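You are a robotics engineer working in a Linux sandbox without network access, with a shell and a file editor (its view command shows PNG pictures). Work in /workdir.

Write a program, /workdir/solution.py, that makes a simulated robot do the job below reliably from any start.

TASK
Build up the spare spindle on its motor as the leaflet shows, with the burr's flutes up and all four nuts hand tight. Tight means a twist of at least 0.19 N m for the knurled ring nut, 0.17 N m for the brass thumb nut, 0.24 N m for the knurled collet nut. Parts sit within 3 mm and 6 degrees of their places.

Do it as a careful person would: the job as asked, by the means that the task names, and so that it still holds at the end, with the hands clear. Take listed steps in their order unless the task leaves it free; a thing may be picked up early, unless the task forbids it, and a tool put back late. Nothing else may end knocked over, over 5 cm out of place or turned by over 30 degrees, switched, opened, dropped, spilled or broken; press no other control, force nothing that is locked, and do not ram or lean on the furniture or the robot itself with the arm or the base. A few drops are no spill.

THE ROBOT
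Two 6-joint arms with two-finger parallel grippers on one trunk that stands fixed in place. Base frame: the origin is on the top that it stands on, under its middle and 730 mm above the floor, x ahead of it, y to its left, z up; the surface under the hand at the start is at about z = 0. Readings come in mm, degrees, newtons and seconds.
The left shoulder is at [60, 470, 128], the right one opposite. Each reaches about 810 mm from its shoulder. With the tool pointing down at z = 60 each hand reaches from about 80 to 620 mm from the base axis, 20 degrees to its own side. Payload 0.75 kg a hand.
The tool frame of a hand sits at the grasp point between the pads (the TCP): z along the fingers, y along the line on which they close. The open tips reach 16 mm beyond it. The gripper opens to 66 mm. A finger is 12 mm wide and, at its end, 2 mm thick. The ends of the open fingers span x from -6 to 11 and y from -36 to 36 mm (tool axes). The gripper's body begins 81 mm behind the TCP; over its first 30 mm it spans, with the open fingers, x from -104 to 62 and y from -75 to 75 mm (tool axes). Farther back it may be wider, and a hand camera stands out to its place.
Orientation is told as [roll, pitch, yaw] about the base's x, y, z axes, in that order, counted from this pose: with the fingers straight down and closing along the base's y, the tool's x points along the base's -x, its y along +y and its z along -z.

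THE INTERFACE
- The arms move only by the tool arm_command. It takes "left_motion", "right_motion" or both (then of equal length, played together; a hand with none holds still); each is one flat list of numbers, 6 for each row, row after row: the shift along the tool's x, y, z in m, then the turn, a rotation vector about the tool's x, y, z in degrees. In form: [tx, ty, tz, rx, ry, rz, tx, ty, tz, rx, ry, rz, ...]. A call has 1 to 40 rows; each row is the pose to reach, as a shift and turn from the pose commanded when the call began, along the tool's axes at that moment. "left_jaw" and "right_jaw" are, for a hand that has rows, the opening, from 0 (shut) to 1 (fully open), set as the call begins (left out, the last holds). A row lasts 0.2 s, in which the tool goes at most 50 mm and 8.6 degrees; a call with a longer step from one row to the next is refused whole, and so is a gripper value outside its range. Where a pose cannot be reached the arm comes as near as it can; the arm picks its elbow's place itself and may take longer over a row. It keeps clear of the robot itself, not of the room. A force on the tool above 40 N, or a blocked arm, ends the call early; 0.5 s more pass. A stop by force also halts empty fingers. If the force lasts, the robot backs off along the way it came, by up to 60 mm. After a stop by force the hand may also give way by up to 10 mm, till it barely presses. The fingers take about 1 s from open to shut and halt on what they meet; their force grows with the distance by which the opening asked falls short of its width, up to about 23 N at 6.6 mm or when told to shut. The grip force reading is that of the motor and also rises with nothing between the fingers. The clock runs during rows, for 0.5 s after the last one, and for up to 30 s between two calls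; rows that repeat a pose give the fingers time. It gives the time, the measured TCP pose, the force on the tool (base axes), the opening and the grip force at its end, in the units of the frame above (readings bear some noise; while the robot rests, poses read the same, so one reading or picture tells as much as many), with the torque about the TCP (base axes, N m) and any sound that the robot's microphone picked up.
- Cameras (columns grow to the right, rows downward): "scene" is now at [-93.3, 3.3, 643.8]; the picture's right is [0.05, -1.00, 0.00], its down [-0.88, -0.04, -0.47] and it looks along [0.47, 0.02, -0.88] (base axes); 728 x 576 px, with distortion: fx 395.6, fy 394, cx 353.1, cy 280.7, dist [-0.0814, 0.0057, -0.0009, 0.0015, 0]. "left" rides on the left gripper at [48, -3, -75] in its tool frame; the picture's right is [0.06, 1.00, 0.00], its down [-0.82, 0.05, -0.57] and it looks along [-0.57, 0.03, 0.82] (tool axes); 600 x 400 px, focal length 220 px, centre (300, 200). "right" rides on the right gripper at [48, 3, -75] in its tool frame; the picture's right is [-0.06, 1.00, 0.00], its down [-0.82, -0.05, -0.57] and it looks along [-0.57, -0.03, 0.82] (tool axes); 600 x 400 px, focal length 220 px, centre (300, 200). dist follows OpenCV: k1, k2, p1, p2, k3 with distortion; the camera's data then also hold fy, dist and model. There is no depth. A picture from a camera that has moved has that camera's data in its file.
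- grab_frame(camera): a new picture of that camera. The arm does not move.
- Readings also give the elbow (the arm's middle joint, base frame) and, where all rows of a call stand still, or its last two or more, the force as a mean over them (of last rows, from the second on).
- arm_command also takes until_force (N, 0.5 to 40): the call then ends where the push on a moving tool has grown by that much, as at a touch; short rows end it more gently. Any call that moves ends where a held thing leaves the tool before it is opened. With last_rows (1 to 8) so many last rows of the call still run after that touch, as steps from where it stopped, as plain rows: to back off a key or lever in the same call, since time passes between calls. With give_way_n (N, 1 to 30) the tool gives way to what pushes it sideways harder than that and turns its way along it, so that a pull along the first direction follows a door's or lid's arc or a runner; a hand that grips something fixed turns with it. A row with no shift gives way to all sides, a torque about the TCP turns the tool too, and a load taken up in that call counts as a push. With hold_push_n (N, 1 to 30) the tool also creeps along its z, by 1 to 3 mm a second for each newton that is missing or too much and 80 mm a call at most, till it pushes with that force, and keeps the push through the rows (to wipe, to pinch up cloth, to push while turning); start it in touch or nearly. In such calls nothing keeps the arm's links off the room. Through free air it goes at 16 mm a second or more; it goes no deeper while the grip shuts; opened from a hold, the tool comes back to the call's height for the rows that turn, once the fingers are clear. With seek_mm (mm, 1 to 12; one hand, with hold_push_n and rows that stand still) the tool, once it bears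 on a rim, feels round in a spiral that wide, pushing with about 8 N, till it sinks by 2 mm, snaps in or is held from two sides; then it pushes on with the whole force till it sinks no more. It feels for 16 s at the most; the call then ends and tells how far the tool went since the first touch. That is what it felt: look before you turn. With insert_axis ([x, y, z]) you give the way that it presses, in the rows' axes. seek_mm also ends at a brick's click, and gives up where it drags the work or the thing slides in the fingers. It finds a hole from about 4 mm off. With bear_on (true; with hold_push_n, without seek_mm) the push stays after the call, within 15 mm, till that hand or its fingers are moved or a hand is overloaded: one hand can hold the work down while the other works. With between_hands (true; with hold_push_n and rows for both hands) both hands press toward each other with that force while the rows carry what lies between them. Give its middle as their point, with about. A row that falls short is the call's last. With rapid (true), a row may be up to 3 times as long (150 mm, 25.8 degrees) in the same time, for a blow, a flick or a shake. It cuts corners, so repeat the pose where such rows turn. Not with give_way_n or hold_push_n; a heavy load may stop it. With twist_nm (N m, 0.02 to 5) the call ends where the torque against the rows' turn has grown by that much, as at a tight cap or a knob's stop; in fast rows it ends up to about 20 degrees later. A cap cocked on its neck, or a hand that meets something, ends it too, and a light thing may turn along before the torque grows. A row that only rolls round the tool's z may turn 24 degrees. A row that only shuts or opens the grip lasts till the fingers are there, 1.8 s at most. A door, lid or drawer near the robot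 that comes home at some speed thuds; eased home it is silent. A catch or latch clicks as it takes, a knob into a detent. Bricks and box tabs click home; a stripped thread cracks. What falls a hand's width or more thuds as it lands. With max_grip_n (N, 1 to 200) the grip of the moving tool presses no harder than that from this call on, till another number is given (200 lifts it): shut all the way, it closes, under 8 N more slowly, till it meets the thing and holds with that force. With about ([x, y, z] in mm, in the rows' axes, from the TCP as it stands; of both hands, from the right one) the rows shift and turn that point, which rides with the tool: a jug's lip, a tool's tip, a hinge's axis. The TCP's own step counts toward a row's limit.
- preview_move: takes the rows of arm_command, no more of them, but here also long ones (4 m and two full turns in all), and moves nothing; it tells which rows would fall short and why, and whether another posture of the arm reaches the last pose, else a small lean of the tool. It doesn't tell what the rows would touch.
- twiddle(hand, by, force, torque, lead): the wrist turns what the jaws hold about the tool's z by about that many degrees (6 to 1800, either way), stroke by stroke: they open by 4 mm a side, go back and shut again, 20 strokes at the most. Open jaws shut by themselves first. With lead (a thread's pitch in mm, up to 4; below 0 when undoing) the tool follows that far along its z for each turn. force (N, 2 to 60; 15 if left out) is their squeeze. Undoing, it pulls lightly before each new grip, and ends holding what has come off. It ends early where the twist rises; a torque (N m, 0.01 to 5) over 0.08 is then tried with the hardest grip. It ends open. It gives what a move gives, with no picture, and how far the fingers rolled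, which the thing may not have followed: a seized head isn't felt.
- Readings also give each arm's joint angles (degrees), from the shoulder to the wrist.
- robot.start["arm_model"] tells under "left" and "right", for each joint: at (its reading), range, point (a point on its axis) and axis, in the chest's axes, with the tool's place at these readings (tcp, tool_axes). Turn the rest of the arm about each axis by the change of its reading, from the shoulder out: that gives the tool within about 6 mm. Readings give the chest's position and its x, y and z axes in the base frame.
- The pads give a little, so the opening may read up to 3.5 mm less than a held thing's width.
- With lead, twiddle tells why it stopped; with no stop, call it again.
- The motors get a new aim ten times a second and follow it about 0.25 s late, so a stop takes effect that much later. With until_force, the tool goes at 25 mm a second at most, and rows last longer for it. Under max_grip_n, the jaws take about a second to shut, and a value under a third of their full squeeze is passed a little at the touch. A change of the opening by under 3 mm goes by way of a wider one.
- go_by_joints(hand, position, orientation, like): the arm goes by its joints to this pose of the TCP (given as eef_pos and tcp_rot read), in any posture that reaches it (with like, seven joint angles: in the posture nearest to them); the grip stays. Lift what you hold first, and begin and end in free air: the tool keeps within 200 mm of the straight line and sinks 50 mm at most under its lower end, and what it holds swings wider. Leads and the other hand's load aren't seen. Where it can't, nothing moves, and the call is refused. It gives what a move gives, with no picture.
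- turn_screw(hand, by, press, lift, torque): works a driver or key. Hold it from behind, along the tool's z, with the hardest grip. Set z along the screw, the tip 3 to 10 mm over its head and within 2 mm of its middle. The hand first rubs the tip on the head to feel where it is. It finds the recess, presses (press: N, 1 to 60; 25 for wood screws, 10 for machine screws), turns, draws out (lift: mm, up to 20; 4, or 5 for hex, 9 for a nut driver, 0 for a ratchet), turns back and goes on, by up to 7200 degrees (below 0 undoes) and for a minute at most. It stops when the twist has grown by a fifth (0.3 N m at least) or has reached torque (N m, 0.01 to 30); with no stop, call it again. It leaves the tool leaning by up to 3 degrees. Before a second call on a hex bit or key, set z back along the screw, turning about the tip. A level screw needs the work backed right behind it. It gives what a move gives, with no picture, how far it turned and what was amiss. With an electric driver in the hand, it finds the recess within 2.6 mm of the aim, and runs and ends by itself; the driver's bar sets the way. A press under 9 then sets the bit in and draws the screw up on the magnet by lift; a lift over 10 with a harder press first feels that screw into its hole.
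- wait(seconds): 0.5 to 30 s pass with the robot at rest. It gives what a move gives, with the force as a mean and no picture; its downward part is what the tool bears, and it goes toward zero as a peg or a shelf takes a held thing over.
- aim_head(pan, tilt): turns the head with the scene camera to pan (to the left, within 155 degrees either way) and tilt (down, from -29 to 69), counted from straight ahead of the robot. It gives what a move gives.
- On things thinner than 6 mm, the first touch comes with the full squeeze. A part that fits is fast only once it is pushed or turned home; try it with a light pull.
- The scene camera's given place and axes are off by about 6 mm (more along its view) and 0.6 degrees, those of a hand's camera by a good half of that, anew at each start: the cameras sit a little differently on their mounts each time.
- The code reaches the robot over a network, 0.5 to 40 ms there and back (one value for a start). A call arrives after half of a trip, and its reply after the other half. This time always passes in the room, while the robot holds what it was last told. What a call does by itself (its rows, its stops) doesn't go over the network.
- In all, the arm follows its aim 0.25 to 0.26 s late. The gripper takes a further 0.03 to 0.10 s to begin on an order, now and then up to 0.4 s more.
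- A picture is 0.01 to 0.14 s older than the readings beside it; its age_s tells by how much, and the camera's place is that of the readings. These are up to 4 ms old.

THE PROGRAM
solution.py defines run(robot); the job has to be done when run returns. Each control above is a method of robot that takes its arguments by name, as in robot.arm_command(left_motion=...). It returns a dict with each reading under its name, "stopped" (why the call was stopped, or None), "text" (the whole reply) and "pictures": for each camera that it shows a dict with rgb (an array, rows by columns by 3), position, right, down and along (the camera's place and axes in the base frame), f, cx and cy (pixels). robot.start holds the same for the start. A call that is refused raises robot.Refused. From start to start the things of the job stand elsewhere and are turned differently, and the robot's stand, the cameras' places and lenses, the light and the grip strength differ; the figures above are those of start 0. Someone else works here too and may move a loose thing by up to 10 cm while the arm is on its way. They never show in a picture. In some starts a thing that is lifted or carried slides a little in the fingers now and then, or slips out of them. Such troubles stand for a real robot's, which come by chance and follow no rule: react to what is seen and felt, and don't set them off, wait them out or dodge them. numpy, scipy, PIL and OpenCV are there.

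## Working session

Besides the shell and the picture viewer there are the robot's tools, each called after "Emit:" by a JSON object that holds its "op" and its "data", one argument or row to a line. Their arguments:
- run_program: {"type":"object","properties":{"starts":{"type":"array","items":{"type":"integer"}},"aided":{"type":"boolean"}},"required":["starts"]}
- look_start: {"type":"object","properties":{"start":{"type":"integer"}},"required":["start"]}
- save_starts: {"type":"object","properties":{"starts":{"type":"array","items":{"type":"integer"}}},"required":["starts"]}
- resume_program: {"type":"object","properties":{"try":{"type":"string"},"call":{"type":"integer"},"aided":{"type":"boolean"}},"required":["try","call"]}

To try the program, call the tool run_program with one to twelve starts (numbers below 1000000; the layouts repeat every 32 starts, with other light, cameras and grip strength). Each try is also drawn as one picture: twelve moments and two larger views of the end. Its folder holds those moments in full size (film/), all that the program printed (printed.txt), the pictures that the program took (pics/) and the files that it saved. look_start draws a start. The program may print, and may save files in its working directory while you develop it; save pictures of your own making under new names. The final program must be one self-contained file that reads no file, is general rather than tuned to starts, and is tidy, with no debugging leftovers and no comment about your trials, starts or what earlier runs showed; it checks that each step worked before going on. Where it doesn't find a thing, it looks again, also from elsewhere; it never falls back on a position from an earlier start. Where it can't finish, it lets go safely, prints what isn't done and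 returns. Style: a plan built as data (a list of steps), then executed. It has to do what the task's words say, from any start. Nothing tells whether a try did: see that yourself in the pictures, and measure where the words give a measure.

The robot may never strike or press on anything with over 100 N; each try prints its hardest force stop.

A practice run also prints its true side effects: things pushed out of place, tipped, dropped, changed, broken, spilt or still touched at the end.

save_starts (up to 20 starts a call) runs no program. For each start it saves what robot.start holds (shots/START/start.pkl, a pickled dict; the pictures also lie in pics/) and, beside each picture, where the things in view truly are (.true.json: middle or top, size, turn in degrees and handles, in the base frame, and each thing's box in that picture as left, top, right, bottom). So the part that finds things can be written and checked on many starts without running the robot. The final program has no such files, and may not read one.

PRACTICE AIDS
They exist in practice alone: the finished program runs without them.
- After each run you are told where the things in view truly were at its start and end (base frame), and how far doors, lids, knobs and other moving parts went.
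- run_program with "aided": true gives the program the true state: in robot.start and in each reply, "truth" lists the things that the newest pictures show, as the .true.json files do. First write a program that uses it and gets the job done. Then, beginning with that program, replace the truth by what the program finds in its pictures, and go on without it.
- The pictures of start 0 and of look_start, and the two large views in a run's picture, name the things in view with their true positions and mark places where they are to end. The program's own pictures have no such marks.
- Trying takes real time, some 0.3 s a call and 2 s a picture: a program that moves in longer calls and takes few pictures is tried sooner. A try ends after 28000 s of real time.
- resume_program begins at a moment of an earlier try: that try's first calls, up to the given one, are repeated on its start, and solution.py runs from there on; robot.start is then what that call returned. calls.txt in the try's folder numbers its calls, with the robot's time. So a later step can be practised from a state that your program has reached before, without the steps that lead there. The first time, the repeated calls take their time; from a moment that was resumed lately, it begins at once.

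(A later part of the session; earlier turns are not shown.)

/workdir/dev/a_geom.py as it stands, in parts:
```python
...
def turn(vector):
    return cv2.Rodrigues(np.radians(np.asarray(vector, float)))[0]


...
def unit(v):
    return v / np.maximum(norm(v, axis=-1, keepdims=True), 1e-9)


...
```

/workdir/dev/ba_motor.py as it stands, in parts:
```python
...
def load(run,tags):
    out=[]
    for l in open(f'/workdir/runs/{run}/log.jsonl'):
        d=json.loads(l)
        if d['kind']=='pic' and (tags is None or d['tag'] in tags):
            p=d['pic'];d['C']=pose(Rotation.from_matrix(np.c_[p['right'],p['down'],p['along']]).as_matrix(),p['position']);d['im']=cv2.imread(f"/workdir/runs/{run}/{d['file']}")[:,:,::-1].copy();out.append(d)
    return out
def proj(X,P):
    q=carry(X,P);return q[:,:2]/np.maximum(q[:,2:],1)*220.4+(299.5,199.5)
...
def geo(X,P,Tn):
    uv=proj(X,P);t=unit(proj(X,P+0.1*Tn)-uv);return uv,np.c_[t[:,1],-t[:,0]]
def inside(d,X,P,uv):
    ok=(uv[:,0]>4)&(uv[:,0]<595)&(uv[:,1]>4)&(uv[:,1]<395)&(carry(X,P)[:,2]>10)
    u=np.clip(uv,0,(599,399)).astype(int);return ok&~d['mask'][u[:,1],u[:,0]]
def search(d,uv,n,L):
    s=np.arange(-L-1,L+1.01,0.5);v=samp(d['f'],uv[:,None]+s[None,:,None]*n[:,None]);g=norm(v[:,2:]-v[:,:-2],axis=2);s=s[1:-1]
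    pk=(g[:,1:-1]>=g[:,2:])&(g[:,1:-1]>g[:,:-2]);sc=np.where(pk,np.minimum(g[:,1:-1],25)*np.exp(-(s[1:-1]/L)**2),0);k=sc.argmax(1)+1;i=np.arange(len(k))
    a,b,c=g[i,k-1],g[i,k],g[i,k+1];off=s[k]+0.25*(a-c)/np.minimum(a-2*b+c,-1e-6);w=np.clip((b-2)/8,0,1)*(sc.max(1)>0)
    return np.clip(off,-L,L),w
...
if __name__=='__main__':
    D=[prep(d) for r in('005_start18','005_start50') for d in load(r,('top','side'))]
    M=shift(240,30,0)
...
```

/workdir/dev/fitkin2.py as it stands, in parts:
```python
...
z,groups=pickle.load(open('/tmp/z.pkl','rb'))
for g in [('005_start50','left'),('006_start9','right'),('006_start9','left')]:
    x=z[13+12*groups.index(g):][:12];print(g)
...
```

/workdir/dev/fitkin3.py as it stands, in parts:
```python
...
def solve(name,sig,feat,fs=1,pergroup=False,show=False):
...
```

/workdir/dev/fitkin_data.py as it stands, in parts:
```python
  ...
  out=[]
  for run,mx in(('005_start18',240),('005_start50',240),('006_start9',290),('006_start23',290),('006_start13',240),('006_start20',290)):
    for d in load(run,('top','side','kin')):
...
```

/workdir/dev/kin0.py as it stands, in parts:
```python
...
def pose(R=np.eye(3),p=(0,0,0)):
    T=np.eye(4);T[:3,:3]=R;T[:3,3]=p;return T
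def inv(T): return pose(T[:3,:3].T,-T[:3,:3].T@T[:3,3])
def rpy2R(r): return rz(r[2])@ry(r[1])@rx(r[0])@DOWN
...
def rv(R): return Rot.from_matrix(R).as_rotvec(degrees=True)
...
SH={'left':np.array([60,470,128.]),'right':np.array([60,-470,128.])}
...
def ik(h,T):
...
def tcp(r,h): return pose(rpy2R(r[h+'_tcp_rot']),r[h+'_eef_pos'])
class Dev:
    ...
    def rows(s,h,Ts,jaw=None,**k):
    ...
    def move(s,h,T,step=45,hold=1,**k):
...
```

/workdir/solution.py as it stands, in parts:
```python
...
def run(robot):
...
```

```bash
cd /workdir
python3 - <<'E'
from PIL import Image,ImageDraw
import numpy as np,pickle
ims=[pickle.load(open(f'/workdir/shots/{s}/start.pkl','rb'))['pictures']['right']['rgb'] for s in [3]]
a=ims[0].astype(float);a=np.clip(255*(a/160)**0.7,0,255).astype(np.uint8)
im=Image.fromarray(a).crop((0,140,600,400)).resize((1800,780),Image.BICUBIC)
d=ImageDraw.Draw(im)
for x in range(0,600,20): d.line([((x+.5)*3,0),((x+.5)*3,8)],fill='red'); d.text((x*3,10),str(x),fill='red')
for y in range(160,400,20): d.line([(895,(y-140+.5)*3),(905,(y-140+.5)*3)],fill='red'); d.text((908,(y-140)*3-4),str(y),fill='red')
im.save('/tmp/m.png')
E
```

```text
(no output)
```

View /tmp/m.png

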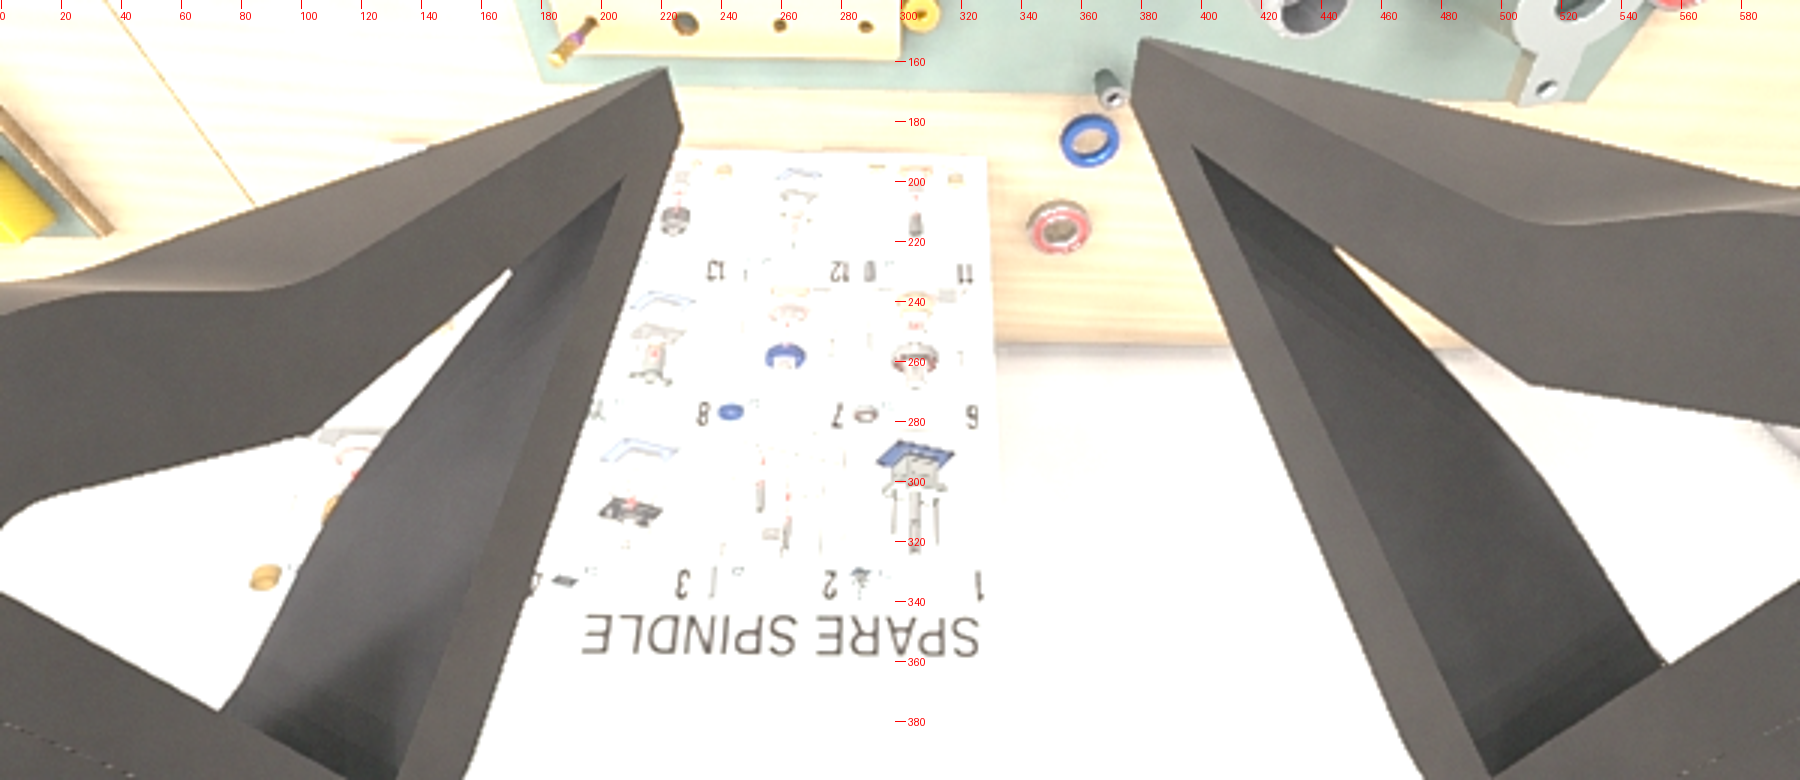

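```bash
cd /workdir; cat > dev/ba_finger.py <<'E'
from ba_motor import *
import kin0
np.set_printoptions(suppress=True,linewidth=200,precision=2)
NOM={'left':pose(turn((-28.07,-26.44,83.62)),(47.9,-3,-74)),'right':pose(turn((-26.87,-28.49,90.17)),(47.9,2.9,-74.3))}
D=[]
for s in range(36):
    r=pickle.load(open(f'/workdir/shots/{s}/start.pkl','rb'))
    for h in HANDS:D.append(dict(im=r['pictures'][h]['rgb'],h=h,gap=66.,key=(s,h)))
for run in('006_start9','006_start23','006_start20','005_start50','005_start18'):
    for d in load(run,('half','park','mid')):
        if d['cam']!='scene':D.append(dict(im=d['im'],h=d['cam'],gap=d[d['cam']+'_finger_gap'] if d['tag']=='half' else 66.,key=(int(run.split('start')[1]),d['cam'])))
print([d['gap'] for d in D if d['gap']<66])
for d in D:d['f']=cv2.GaussianBlur(d['im'].astype(np.float32),(0,0),.6);d['mask']=np.zeros((400,600),bool)
def back(uv,y,C):
    r=C[:3,:3]@np.r_[(np.array(uv)-(299.5,199.5))/220.4,1];return C[:3,3]+r*(y-C[1,3])/r[1]
L=[(222,162),(227,183),(160,384),(40,226),(170,230),(103,284),(20,305),(70,375),(5,340)]
Rr=[(380,153),(376,174),(467,384),(590,202),(445,222),(510,267),(590,280),(556,360),(598,334)]
def resid(z):
    C=pose(NOM['right'][:3,:3],NOM['right'][:3,3]+z[:3]);return np.r_[np.concatenate([(back(L[i],-33,C)-back(Rr[i],33,C))[[0,2]] for i in(0,1,5)]),back(L[0],-33,C)[2]-16,(back(L[0],-33,C)+back(L[1],-33,C))[0]/2-1]
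z=least_squares(resid,np.zeros(3)).x;C=pose(NOM['right'][:3,:3],NOM['right'][:3,3]+z);print(z)
V=np.array([back(p,-33-(14 if i==3 else 0),C)*(1,-1,1)-(0,33,0) for i,p in enumerate(L)]);print(V)
S=np.array([[V[0],V[1]],[V[1],V[2]],[V[0]+(0,1,0),V[3]],[V[4],V[5]],[V[5],V[6]],[V[7],V[8]]])
def pts(S,gap):
    P=[];T=[];I=[];F=[]
    for s in(-1,1):
        for i,(a,b) in enumerate(S):
            f=np.linspace(.12,.88,10 if i in(0,3,4,5) else 20)[:,None];P.append(((1-f)*a+f*b+(0,gap/2,0))*(1,s,1));T.append(np.tile(unit(b-a)*(1,s,1),(len(f),1)));I+=[(i,s,x) for x in f[:,0]]
    return np.concatenate(P),np.concatenate(T),np.array(I)
keys=sorted({d['key'] for d in D});X={}
for k in keys:
    d=[d for d in D if d['key']==k][0];g=np.log(d['f'].mean(2)+10);gx=cv2.Sobel(g,-1,1,0);gy=cv2.Sobel(g,-1,0,1)
    maps=np.array([cv2.GaussianBlur(np.minimum(abs(gx*np.cos(a)+gy*np.sin(a)),1.5),(0,0),3) for a in np.arange(8)*np.pi/8])
    P,T,I=pts(S,66);uv,n=geo(inv(NOM[k[1]]),P,T);b=np.round(np.arctan2(n[:,1],n[:,0])/np.pi*8).astype(int)%8
    sh=np.array(list(itertools.product(np.arange(-10,10.1,1),repeat=3)));u=np.clip(proj(inv(NOM[k[1]]),(P[None]-sh[:,None]).reshape(-1,3)),0,(599,399)).astype(int).reshape(len(sh),-1,2)
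    X[k]=sh[maps[b[None],u[...,1],u[...,0]].mean(1).argmax()].tolist()+[0,0,0]
def cam(k,x):return inv(pose(p=x[:3])@NOM[k[1]]@pose(turn(x[3:])))
S0=S.copy()
for Lr in(10,8,6,4,3,3,2,2,2,1.5,1.5):
    n0=S.size;K=n0+6*len(keys);H=np.zeros((K,K));b=np.zeros(K);pr=np.r_[np.full(n0,1/3**2),np.tile([1/9]*3+[1/.35**2]*3,len(keys))];cur=np.r_[(S-S0).ravel(),np.ravel([X[k] for k in keys])];H+=np.diag(pr);b-=pr*cur;es=[]
    for d in D:
        k=d['key'];x=np.array(X[k],float);P,T,I=pts(S,d['gap']);Xc=cam(k,x);uv,n=geo(Xc,P,T);ok=inside(d,Xc,P,uv)
        if d['gap']<50:ok&=np.isin(I[:,0],(0,1,2))&((I[:,2]<.5)|(I[:,0]<2))
        P,I,uv,n=P[ok],I[ok],uv[ok],n[ok];off,w=search(d,uv,n,Lr);J=np.zeros((len(P),K));j=n0+6*keys.index(k)
        for e in range(6):J[:,j+e]=((proj(cam(k,x+np.eye(6)[e]*.01),P)-uv)*n).sum(1)/.01
        for e in range(3):
            dd=((proj(Xc,P+np.eye(3)[e]*.01)-uv)*n).sum(1)/.01*(I[:,1] if e==1 else 1);r=np.arange(len(P));J[r,I[:,0].astype(int)*6+e]=dd*(1-I[:,2]);J[r,I[:,0].astype(int)*6+3+e]=dd*I[:,2]
        W=2*w/(1+(off/(Lr/2.5))**2)**2;H+=J.T@(J*W[:,None]);b+=J.T@(W*off);es.append(np.c_[I[:,0],abs(off)])
    x=np.linalg.solve(H,b);S=S+x[:n0].reshape(S.shape)
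    for i,k in enumerate(keys):X[k]=np.array(X[k])+x[n0+6*i:n0+6*i+6]
es=np.concatenate(es);print([np.median(es[es[:,0]==i,1]).round(2) for i in range(6)]);print(S.reshape(6,6))
A=np.array([X[k] for k in keys]);print(A.mean(0),A.std(0),abs(A).max(0))
for k in[(18,'left'),(50,'left'),(20,'left'),(20,'right'),(23,'left'),(23,'right'),(13,'left')]:print(k,X[k])
pickle.dump((S,X),open('/tmp/finger.pkl','wb'))
E
time python3 dev/ba_finger.py
```

```text
[32.8, 9.6, 33.2, 10.3, 32.7, 9.7, 32.9, 10.2, 32.9, 9.9, 32.9, 10.2, 33.0, 32.9]
[-3.4  -0.74  4.76]
[[  5.85   0.    16.  ]
 [ -3.85   0.    14.93]
 [-16.26   0.   -52.74]
 [ 20.13  14.   -39.22]
 [  7.94   0.   -28.11]
 [ 13.38   0.   -47.23]
 [ 20.85   0.   -55.1 ]
 [  7.73   0.   -58.13]
 [ 18.97   0.   -58.17]]
[np.float64(0.17), np.float64(0.17), np.float64(0.12), np.float64(0.15), np.float64(0.13), np.float64(0.1)]
[[  5.85  -0.01  16.14  -3.85   0.2   16.18]
 [ -2.26   0.39  14.43 -24.19   6.18 -49.54]
 [  8.36   1.7   16.81  18.8   24.29 -35.02]
 [  7.1    5.1  -27.69  10.64   7.33 -46.91]
 [ 13.28   7.07 -46.35  20.61   8.16 -54.19]
 [  7.47   8.07 -55.4   18.69   8.37 -55.26]]
[ 0.13  0.12 -0.23 -0.   -0.04 -0.01] [3.15 2.29 4.11 0.2  0.19 0.18] [ 7.72  6.26 10.5   0.49  0.61  0.66]
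(18, 'left') [ 1.85  1.22 -3.52 -0.19  0.13  0.08]
(50, 'left') [ 1.55 -3.63 -0.52  0.34  0.2  -0.11]
(20, 'left') [-1.97 -2.96  4.8  -0.16 -0.13  0.06]
(20, 'right') [-4.01 -1.53  5.86  0.07 -0.04 -0.05]
(23, 'left') [-5.1  -0.05  4.54 -0.02  0.33 -0.46]
(23, 'right') [ 3.64 -3.22  0.5   0.34 -0.49  0.29]
(13, 'left') [-1.74  0.03  0.91 -0.11 -0.09 -0.06]
real	0m31.050s
user	0m43.232s
sys	0m4.169s
```

```bash
cd /workdir
cat > solution.py <<'E'
import sys; sys.path.insert(0,'/workdir/dev')
from kin0 import *
def run(robot):
    d=Dev(robot); h='left'; out=open('out.txt','w')
    def err(T):
        A=tcp(d.r,h);return T[:3,3]-A[:3,3],rv(T[:3,:3]@A[:3,:3].T)
    def show(tag,T):
        e,w=err(T);print(tag,e.round(1),w.round(1),'F',d.r[h+'_wrist_force'],file=out)
    def wait(t): d.r=robot.wait(seconds=t)
    def corr(T,g=1.,hold=0):
        e,w=err(T);C=d.cmd[h];d.rows(h,[pose(Rot.from_rotvec(g*w,degrees=True).as_matrix()@C[:3,:3],C[:3,3]+g*e)]*(1+hold))
    d.move(h,pose(rpy2R([0,0,-60]),[250,250,300]),hold=0)
    A=pose(rpy2R([0,0,-60]),[290,40,250]);B=pose(rpy2R([0,0,-30]),[300,250,150])
    for T in (A,B):
        if T is B: d.move(h,pose(rpy2R([0,0,-60]),[250,250,280]),hold=0)
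        d.move(h,T,hold=0);show('arrive',T)
        for i in range(4): wait(.5);show(' wait',T)
        wait(3);show(' wait3',T)
        for i in range(2): corr(T);show(' corr',T);wait(.5);show(' wait',T)
        wait(2);show(' wait2',T)
        for dp in([1,0,0],[0,-2,0],[0,0,-15],[0,0,15]):
            T=pose(T[:3,:3],T[:3,3]+dp);C=d.cmd[h];d.rows(h,[pose(C[:3,:3],C[:3,3]+dp)]);show('step %s'%dp,T);wait(.5);show(' wait',T);wait(1.5);show(' wait1.5',T)
    print(d.r['text'][:0],robot.preview_move(left_motion=[0,0,0.01,0,0,0])['text'][:400],file=out)
    # touch the mat
    d.move(h,pose(rpy2R([0,0,-30]),[300,300,50]),hold=2,jaw=0.2);wait(1);print('z',d.r[h+'_eef_pos'],d.r[h+'_wrist_force'],file=out)
    for f in (3,6):
        C=d.cmd[h];r=d.rows(h,[pose(C[:3,:3],C[:3,3]-(0,0,3*i)) for i in range(1,13)],until_force=f);print('touch',f,r['stopped'],r[h+'_eef_pos'],r[h+'_wrist_force'],r['time'],file=out)
        d.cmd[h]=tcp(r,h);wait(1);print(' wait',d.r[h+'_eef_pos'],d.r[h+'_wrist_force'],file=out)
        C=d.cmd[h]
        for k in (3,6,9):
            r=d.rows(h,[pose(C[:3,:3],C[:3,3]-(0,0,k))]*3);print('  push',k,r[h+'_eef_pos'],r[h+'_tcp_rot'],r[h+'_wrist_force'],file=out)
        d.move(h,pose(rpy2R([0,0,-30]),[300,300,50]),hold=2);print('z',d.r[h+'_eef_pos'],d.r[h+'_wrist_force'],file=out)
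    r=d.rows(h,[d.cmd[h]]*15,hold_push_n=5);print(r['text'][:300],r[h+'_eef_pos'],r[h+'_wrist_force'],file=out)
    r=d.rows(h,[d.cmd[h]]*2);print(r[h+'_eef_pos'],r[h+'_wrist_force'],file=out)
E
```

```text
(no output)
```

Emit:
{"op": "run_program", "data": {
  "starts": [8]
}}

```text
start 8: the program ran to its end; ended at 90 s after 65 calls; force stops 0; side effects: spindle board is still touched; picture: runs/007_start8/film.png
truly, at the start (base frame, mm): steel dowel middle [411.0, 91.0, 27.0], turned -40.0 degrees; steel dowel middle [190.0, 34.0, 27.0], turned -67.0 degrees; end shield middle [365.0, 195.0, 23.0], turned -90.0 degrees; ball bearing middle [88.0, 208.0, 6.0], turned 95.0 degrees; ball bearing middle [474.0, 347.0, 6.0], turned 135.0 degrees; brass spacer middle [245.0, 360.0, 20.0], turned -175.0 degrees; nose housing middle [224.0, 238.0, 50.0], turned -178.0 degrees; dust ring middle [193.0, 89.0, 17.0], turned 83.0 degrees; spring collet middle [327.0, -279.0, 26.0], turned 85.0 degrees; gold trimming burr middle [385.0, -260.0, 43.0], turned -90.0 degrees; knurled ring nut middle [460.0, 208.0, 6.0], turned 16.0 degrees; brass thumb nut middle [447.0, 53.0, 8.0], turned 146.0 degrees; brass thumb nut middle [429.0, -94.0, 20.0], turned -18.0 degrees; knurled collet nut middle [401.0, -342.0, 12.0], turned -120.0 degrees; spindle motor middle [290.0, 30.0, 114.0], turned -90.0 degrees; spindle kit board middle [305.0, 30.0, 12.0], turned -90.0 degrees
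truly, at the end (base frame, mm): steel dowel middle [411.0, 91.0, 27.0], turned -40.0 degrees; steel dowel middle [190.0, 34.0, 27.0], turned -67.0 degrees; end shield middle [365.0, 195.0, 23.0], turned -90.0 degrees; ball bearing middle [88.0, 208.0, 6.0], turned 95.0 degrees; ball bearing middle [474.0, 347.0, 6.0], turned 135.0 degrees; brass spacer middle [245.0, 360.0, 20.0], turned -175.0 degrees; nose housing middle [223.0, 240.0, 50.0], turned 178.0 degrees; dust ring middle [193.0, 89.0, 17.0], turned 83.0 degrees; spring collet middle [327.0, -279.0, 26.0], turned 85.0 degrees; gold trimming burr middle [385.0, -260.0, 43.0], turned -90.0 degrees; knurled ring nut middle [460.0, 208.0, 6.0], turned 16.0 degrees; brass thumb nut middle [447.0, 53.0, 8.0], turned 146.0 degrees; brass thumb nut middle [429.0, -94.0, 20.0], turned -18.0 degrees; knurled collet nut middle [401.0, -342.0, 12.0], turned -120.0 degrees; spindle motor middle [290.0, 30.0, 114.0], turned -90.0 degrees; spindle kit board middle [305.0, 30.0, 12.0], turned -90.0 degrees
STOP stopped in row 11 (left hand): the force on the tool changed by as much as was asked; the commanded pose now lies on the row's line, as far along as the tool got
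STOP stopped in row 11 (left hand): the force on the tool changed by as much as was asked; the commanded pose now lies on the row's line, as far along as the tool got
```

```bash
cd /workdir; cat runs/007_start8/out.txt
```

```text
arrive [ 0.9 -0.3 -1.3] [-0.3 -0.1  0.1] F [-4.2, 8.4, -4.9]
 wait [ 0.6  0.4 -2.1] [-0.1  0.   0.1] F [-3.7, 9.5, -4.6]
 wait [ 0.5  0.5 -2.1] [-0.1  0.   0.1] F [-5.5, 8.5, -4.8]
 wait [ 0.4  0.6 -2.1] [-0.1  0.   0.1] F [-5.2, 10.1, -5.6]
 wait [ 0.4  0.8 -2.1] [-0.1  0.   0.1] F [-5.6, 8.9, -4.7]
 wait3 [ 0.3  1.1 -2. ] [-0.1  0.   0.1] F [-3.7, 6.8, -3.6]
 corr [0.1 1.4 0.6] [-0.2 -0.   0.1] F [3.1, -4.7, 4.1]
 wait [0.1 1.3 0.8] [-0.2 -0.   0.1] F [2.4, -5.5, 3.5]
 corr [-0.1  1.3  9.1] [-0.7 -0.2  0. ] F [6.0, -10.8, 4.7]
 wait [-0.4  1.2  9.4] [-0.7 -0.2  0. ] F [4.4, -8.5, 3.7]
 wait2 [-0.4  1.   9.1] [-0.7 -0.2  0. ] F [5.5, -9.7, 4.3]
step [1, 0, 0] [0.5 1.  8.9] [-0.7 -0.2  0. ] F [0.4, -1.9, -1.9]
 wait [0.5 1.  8.6] [-0.7 -0.2  0. ] F [0.5, -1.6, -1.3]
 wait1.5 [0.6 1.1 8.1] [-0.6 -0.2  0. ] F [0.2, -1.3, -0.4]
step [0, -2, 0] [ 0.3 -1.3  7.3] [-0.5 -0.2  0. ] F [-2.9, 4.3, -4.4]
 wait [ 0.3 -1.3  7. ] [-0.5 -0.2  0. ] F [-1.9, 4.1, -3.6]
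 wait1.5 [ 0.3 -0.8  6.5] [-0.4 -0.1 -0.1] F [-1.3, 2.9, -2.7]
step [0, 0, -15] [-0.6  0.6 10.4] [-0.9 -0.3  0. ] F [5.3, -11.2, 3.7]
 wait [-0.6  0.5 10.4] [-0.7 -0.3  0. ] F [5.8, -11.5, 4.2]
 wait1.5 [-0.5  0.3 10.2] [-0.7 -0.3  0. ] F [4.9, -9.8, 3.7]
step [0, 0, 15] [ 0.6 -1.7  4.8] [-0.1  0.   0. ] F [-4.0, 6.4, -4.5]
 wait [ 0.4 -1.6  4. ] [-0.1  0.   0. ] F [-3.0, 6.6, -4.1]
 wait1.5 [ 0.3 -1.5  3.7] [-0.1  0.1  0. ] F [-2.5, 5.1, -3.5]
arrive [-0.3  1.4 -4.8] [0.5 0.7 0.5] F [0.3, 0.3, 1.5]
 wait [-0.5  1.4 -4.1] [0.5 0.7 0.5] F [1.0, -0.4, 1.9]
 wait [-0.4  1.4 -3.9] [0.5 0.6 0.5] F [-0.9, -0.2, 2.2]
 wait [-0.3  1.3 -3.7] [0.5 0.6 0.5] F [0.0, 0.3, 2.5]
 wait [ 0.1  1.3 -3.3] [0.7 0.5 0.4] F [-0.5, 1.0, 1.4]
 wait3 [ 0.2  1.2 -2.8] [0.6 0.5 0.3] F [-0.5, 0.5, 1.5]
 corr [ 0.5  0.  -0.7] [-0.1  0.  -0.1] F [-0.6, 0.1, 0.5]
 wait [ 0.5 -0.2 -0.3] [-0.1  0.  -0.1] F [0.0, -0.2, 1.0]
 corr [ 0.6  0.1 -0.1] [-0.  -0.1 -0.1] F [-1.1, -0.2, 2.7]
 wait [0.7 0.1 0.1] [-0.  -0.1 -0.1] F [-0.7, 0.4, 2.7]
 wait2 [ 0.3 -0.4  0.6] [-0.1 -0.2 -0.1] F [-1.4, 0.8, 0.7]
step [1, 0, 0] [ 1.1 -0.7  0.7] [-0.1 -0.2 -0.1] F [-0.5, 1.0, 1.8]
 wait [ 1.1 -0.7  0.8] [-0.1 -0.3 -0.1] F [-0.5, 0.7, 1.6]
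 wait1.5 [ 1.1 -0.8  1. ] [-0.1 -0.3 -0.1] F [-0.8, 0.8, 0.4]
step [0, -2, 0] [ 0.9 -2.6  3.3] [-0.4 -0.5 -0.1] F [-1.3, 2.6, 0.2]
 wait [ 0.8 -2.4  3.3] [-0.4 -0.5 -0.1] F [-2.8, 2.6, -0.1]
 wait1.5 [ 0.6 -2.2  3.1] [-0.4 -0.5 -0.1] F [-2.1, 2.0, -0.9]
step [0, 0, -15] [-1.2 -0.5 -1.1] [ 0.1 -0.  -0.1] F [0.8, -1.6, 2.5]
 wait [-1.2 -0.6 -0.7] [ 0.1 -0.  -0.1] F [1.3, -0.6, 2.6]
 wait1.5 [-1.  -0.9 -0.4] [ 0.  -0.1 -0.1] F [0.0, -0.2, 1.8]
step [0, 0, 15] [ 1.8 -3.2  9.3] [-1.1 -1.2 -0.1] F [0.4, 0.2, -4.3]
 wait [ 1.8 -3.2  8.9] [-1.1 -1.2 -0.1] F [0.6, -0.5, -3.4]
 wait1.5 [ 1.8 -2.8  8.4] [-0.9 -1.2 -0.1] F [0.8, 0.0, -3.6]
 every row is in reach
z [300.9, 298.7, 53.5] [1.0, -0.7, 2.5]
touch 3 stopped in row 11 (left hand): the force on the tool changed by as much as was asked; the commanded pose now lies on the row's line, as far along as the tool got [301.8, 298.2, 26.6] [1.3, -1.0, 2.9] 70.7
 wait [301.1, 298.5, 26.6] [1.5, -1.6, -0.7]
  push 3 [301.1, 298.5, 26.5] [-0.4, -0.3, -30.3] [1.0, -0.6, 8.9]
  push 6 [301.1, 298.5, 26.5] [-0.4, -0.4, -30.3] [-5.9, 4.2, 19.1]
  push 9 [301.1, 298.5, 26.4] [-0.4, -0.5, -30.2] [-9.4, 6.3, 30.3]
z [295.4, 303.5, 44.7] [0.5, 0.1, -3.3]
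touch 6 stopped in row 11 (left hand): the force on the tool changed by as much as was asked; the commanded pose now lies on the row's line, as far along as the tool got [300.3, 299.6, 26.5] [1.2, -0.1, 2.8] 79.6
 wait [298.5, 300.8, 26.7] [0.5, 1.0, -0.2]
  push 3 [298.7, 300.7, 26.6] [0.0, 0.4, -29.9] [-2.7, 2.8, 9.0]
  push 6 [298.8, 300.7, 26.5] [0.0, 0.3, -29.9] [-7.0, 4.6, 21.8]
  push 9 [298.8, 300.7, 26.4] [0.0, 0.3, -29.8] [-9.7, 7.5, 32.6]
z [294.5, 301.9, 45.9] [0.1, 1.3, -3.8]
time: 89.3
left_eef_pos: [299.8, 298.7, 26.5]
left_tcp_rot: [0.0, 0.1, -29.9]
left_wrist_force: [-2.8, 2.2, 16.0]
left_mean force: [0.07, 0.23, 3.31]
left_wrist_torque: [0.25, 0.28, 0.02]
left_finger_gap: 13.0
left_finger_force: 0.0
left_joint angles: [35.5, 2.2, 0.0, 129.5, 0.0, 48.5, 5.6]
left_elb [299.8, 298.7, 26.5] [-2.8, 2.2, 16.0]
[299.8, 298.7, 26.5] [-0.9, 2.8, 19.1]
```

```bash
cd /workdir
cat > /tmp/dead.py <<'E'
import sys,json;sys.path.insert(0,'/workdir/dev')
from kin0 import *
np.set_printoptions(suppress=True,linewidth=200,precision=2)
for run in('005_start18','005_start50','006_start9','006_start23','006_start20'):
  for h in SH:
    prev=None;E=[];
    for l in open(f'/workdir/runs/{run}/log.jsonl'):
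        d=json.loads(l)
        if d['kind']!='move' or d['hand']!=h or d['stopped']:continue
        c=ik(h,np.array(d['cmd'][h]));m=ik(h,tcp(d,h))
        if c is None or m is None: continue
        if prev is not None:E.append(np.c_[c-prev,c-m])
        prev=c
    E=np.array(E);s=''
    for j in range(6):
        a=E[E[:,j,0]>4,j,1];b=E[E[:,j,0]<-4,j,1]
        s+=f' | {np.median(a):5.2f}({np.std(a):.2f}) {np.median(b):5.2f}({np.std(b):.2f})' if len(a) and len(b) else ' | -'
    print(run[-7:],h[0],s)
h='left';prev=None
for l in list(open('/workdir/runs/007_start8/log.jsonl'))[1:17]:
    d=json.loads(l);c=ik(h,np.array(d['cmd'][h]));m=ik(h,tcp(d,h))
    if prev is not None:print('dc',c-prev[0],'dm',m-prev[1],'lag',c-m)
    prev=c,m
E
python3 /tmp/dead.py
```

```text
start18 l  |  0.04(0.15) -0.00(0.23) |  0.21(0.21) -0.63(0.43) |  0.28(0.24) -0.37(0.34) |  0.26(0.11)  0.09(0.60) |  0.29(0.31) -0.07(0.20) |  0.18(0.23) -0.31(0.29)
start18 r  |  0.05(0.07) -0.16(0.24) |  0.09(0.19) -0.98(0.39) |  0.33(0.18) -0.55(0.44) |  1.10(0.15)  0.41(0.37) |  0.19(0.15) -0.44(0.20) | -0.09(0.15) -0.54(0.15)
start50 l  |  0.16(0.12)  0.04(0.27) |  0.14(0.49) -0.83(0.50) |  0.24(0.40)  0.06(0.66) |  0.11(0.22) -0.21(0.35) |  0.02(0.68) -0.10(0.54) |  0.24(0.25) -0.20(0.24)
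start50 r  | -0.02(0.14) -0.29(0.22) | -0.15(0.20) -0.88(0.40) |  0.47(0.32) -0.41(0.52) |  1.24(0.15)  0.37(1.21) |  0.47(0.32) -0.38(0.30) | -0.12(0.85) -0.50(0.18)
_start9 l  |  0.27(0.86)  0.04(0.15) |  0.48(0.21) -0.67(6.92) |  0.55(0.18) -0.58(3.24) | -0.03(0.20) -0.59(0.46) |  0.26(0.42) -0.51(0.19) |  0.89(0.50)  0.02(0.19)
_start9 r  |  0.08(0.44) -0.63(0.32) | -0.03(0.17) -0.55(0.39) |  0.56(0.33) -0.65(0.34) |  0.66(0.17)  0.19(0.18) |  0.41(0.30) -0.29(0.38) |  0.70(0.42) -0.34(0.31)
start23 l  |  0.32(0.86)  0.04(0.17) |  0.67(0.26) -0.09(0.22) |  0.17(0.16) -0.82(0.54) | -0.10(0.32) -0.99(0.35) |  0.48(0.18) -0.29(0.30) |  0.49(0.77)  0.05(0.33)
start23 r  | -0.04(0.23)  0.11(0.72) |  0.61(0.23) -0.51(0.23) |  0.38(0.20) -0.69(0.27) |  0.35(0.58) -0.28(0.35) |  0.51(0.29) -0.58(0.18) |  0.01(0.71) -0.24(0.66)
start20 l  |  0.70(1.44)  0.42(0.79) |  0.49(0.30) -0.43(8.41) | -0.07(0.36) -0.33(3.56) | -0.29(0.30) -0.89(2.52) |  0.12(0.30) -0.27(0.50) |  1.27(1.79)  0.34(0.10)
start20 r  | -0.14(0.23) -0.48(0.67) | -0.12(0.38) -0.44(0.55) | -0.44(0.53) -1.11(0.31) |  0.37(0.36) -0.58(0.10) |  1.16(0.27)  1.22(0.36) | -0.33(0.31) -0.33(0.55)
dc [-0.13 -0.62  1.46  0.1  -0.94 -0.  ] dm [ 0.01  0.32 -0.17 -0.   -0.25  0.01] lag [-0.26 -1.22  2.36  0.2  -1.45  0.  ]
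dc [-0.12 -0.52  0.72  0.1  -0.4   0.01] dm [ 0.01 -0.3   2.22 -0.09 -1.42  0.08] lag [-0.39 -1.43  0.86  0.38 -0.44 -0.08]
dc [-0.1   0.16 -0.27  0.    0.11 -0.1 ] dm [-0.06 -0.01 -0.03 -0.    0.04 -0.06] lag [-0.43 -1.27  0.62  0.38 -0.36 -0.12]
dc [ 0.11  0.59 -1.   -0.    0.41  0.11] dm [-0.08 -0.14 -0.09  0.1   0.02 -0.05] lag [-0.25 -0.54 -0.29  0.29  0.03  0.04]
dc [ 0.   -1.32  5.2  -0.   -3.88 -0.01] dm [ 0.05 -0.39  4.24 -0.09 -3.44  0.03] lag [-0.29 -1.48  0.67  0.37 -0.4  -0.01]
dc [ 0.    1.32 -5.2   0.    3.88  0.01] dm [-0.03  0.01 -4.08  0.07  3.27 -0.02] lag [-0.26 -0.16 -0.45  0.3   0.2   0.03]
dc [-12.43 -42.04  50.6   -0.2   -8.26 -12.69] dm [-12.38 -42.14  50.12   0.08  -8.49 -12.45] lag [-0.31 -0.05  0.03  0.02  0.43 -0.21]
dc [ -6.67   8.03  16.62  -0.   -24.65  23.33] dm [ -6.78   7.38  16.38  -0.07 -24.24  22.84] lag [-0.2   0.6   0.27  0.1   0.03  0.27]
dc [-0.09  0.5  -0.01 -0.15  0.25  0.25] dm [-0.08  0.51  0.23 -0.01  0.18  0.52] lag [-0.21  0.59  0.03 -0.05  0.11  0.  ]
dc [-0.09  0.09 -0.05  0.1  -0.07 -0.22] dm [-0.05  0.08  0.03  0.12 -0.03 -0.08] lag [-0.26  0.61 -0.05 -0.07  0.07 -0.13]
dc [-0.12  0.13 -0.15 -0.    0.02 -0.12] dm [-0.18  0.07  0.08  0.02 -0.05 -0.18] lag [-0.2   0.67 -0.28 -0.1   0.14 -0.07]
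dc [ 0.26  0.24 -0.28  0.    0.04  0.26] dm [-0.    0.44  0.02 -0.01 -0.05 -0.  ] lag [ 0.07  0.48 -0.58 -0.08  0.23  0.19]
dc [ 0.    0.87  2.   -0.   -2.87  0.  ] dm [-0.02  0.74  1.27  0.07 -2.64 -0.04] lag [ 0.08  0.6   0.15 -0.15 -0.01  0.23]
dc [ 0.   -0.87 -2.    0.    2.87 -0.  ] dm [ 0.03  0.04 -0.96 -0.05  2.56  0.04] lag [ 0.05 -0.31 -0.89 -0.1   0.3   0.18]
dc [ -7.15   2.19  18.21   0.05 -21.13  -7.37] dm [ -7.09   1.35  17.07   0.12 -20.66  -7.07] lag [-0.02  0.53  0.25 -0.18 -0.17 -0.11]
```

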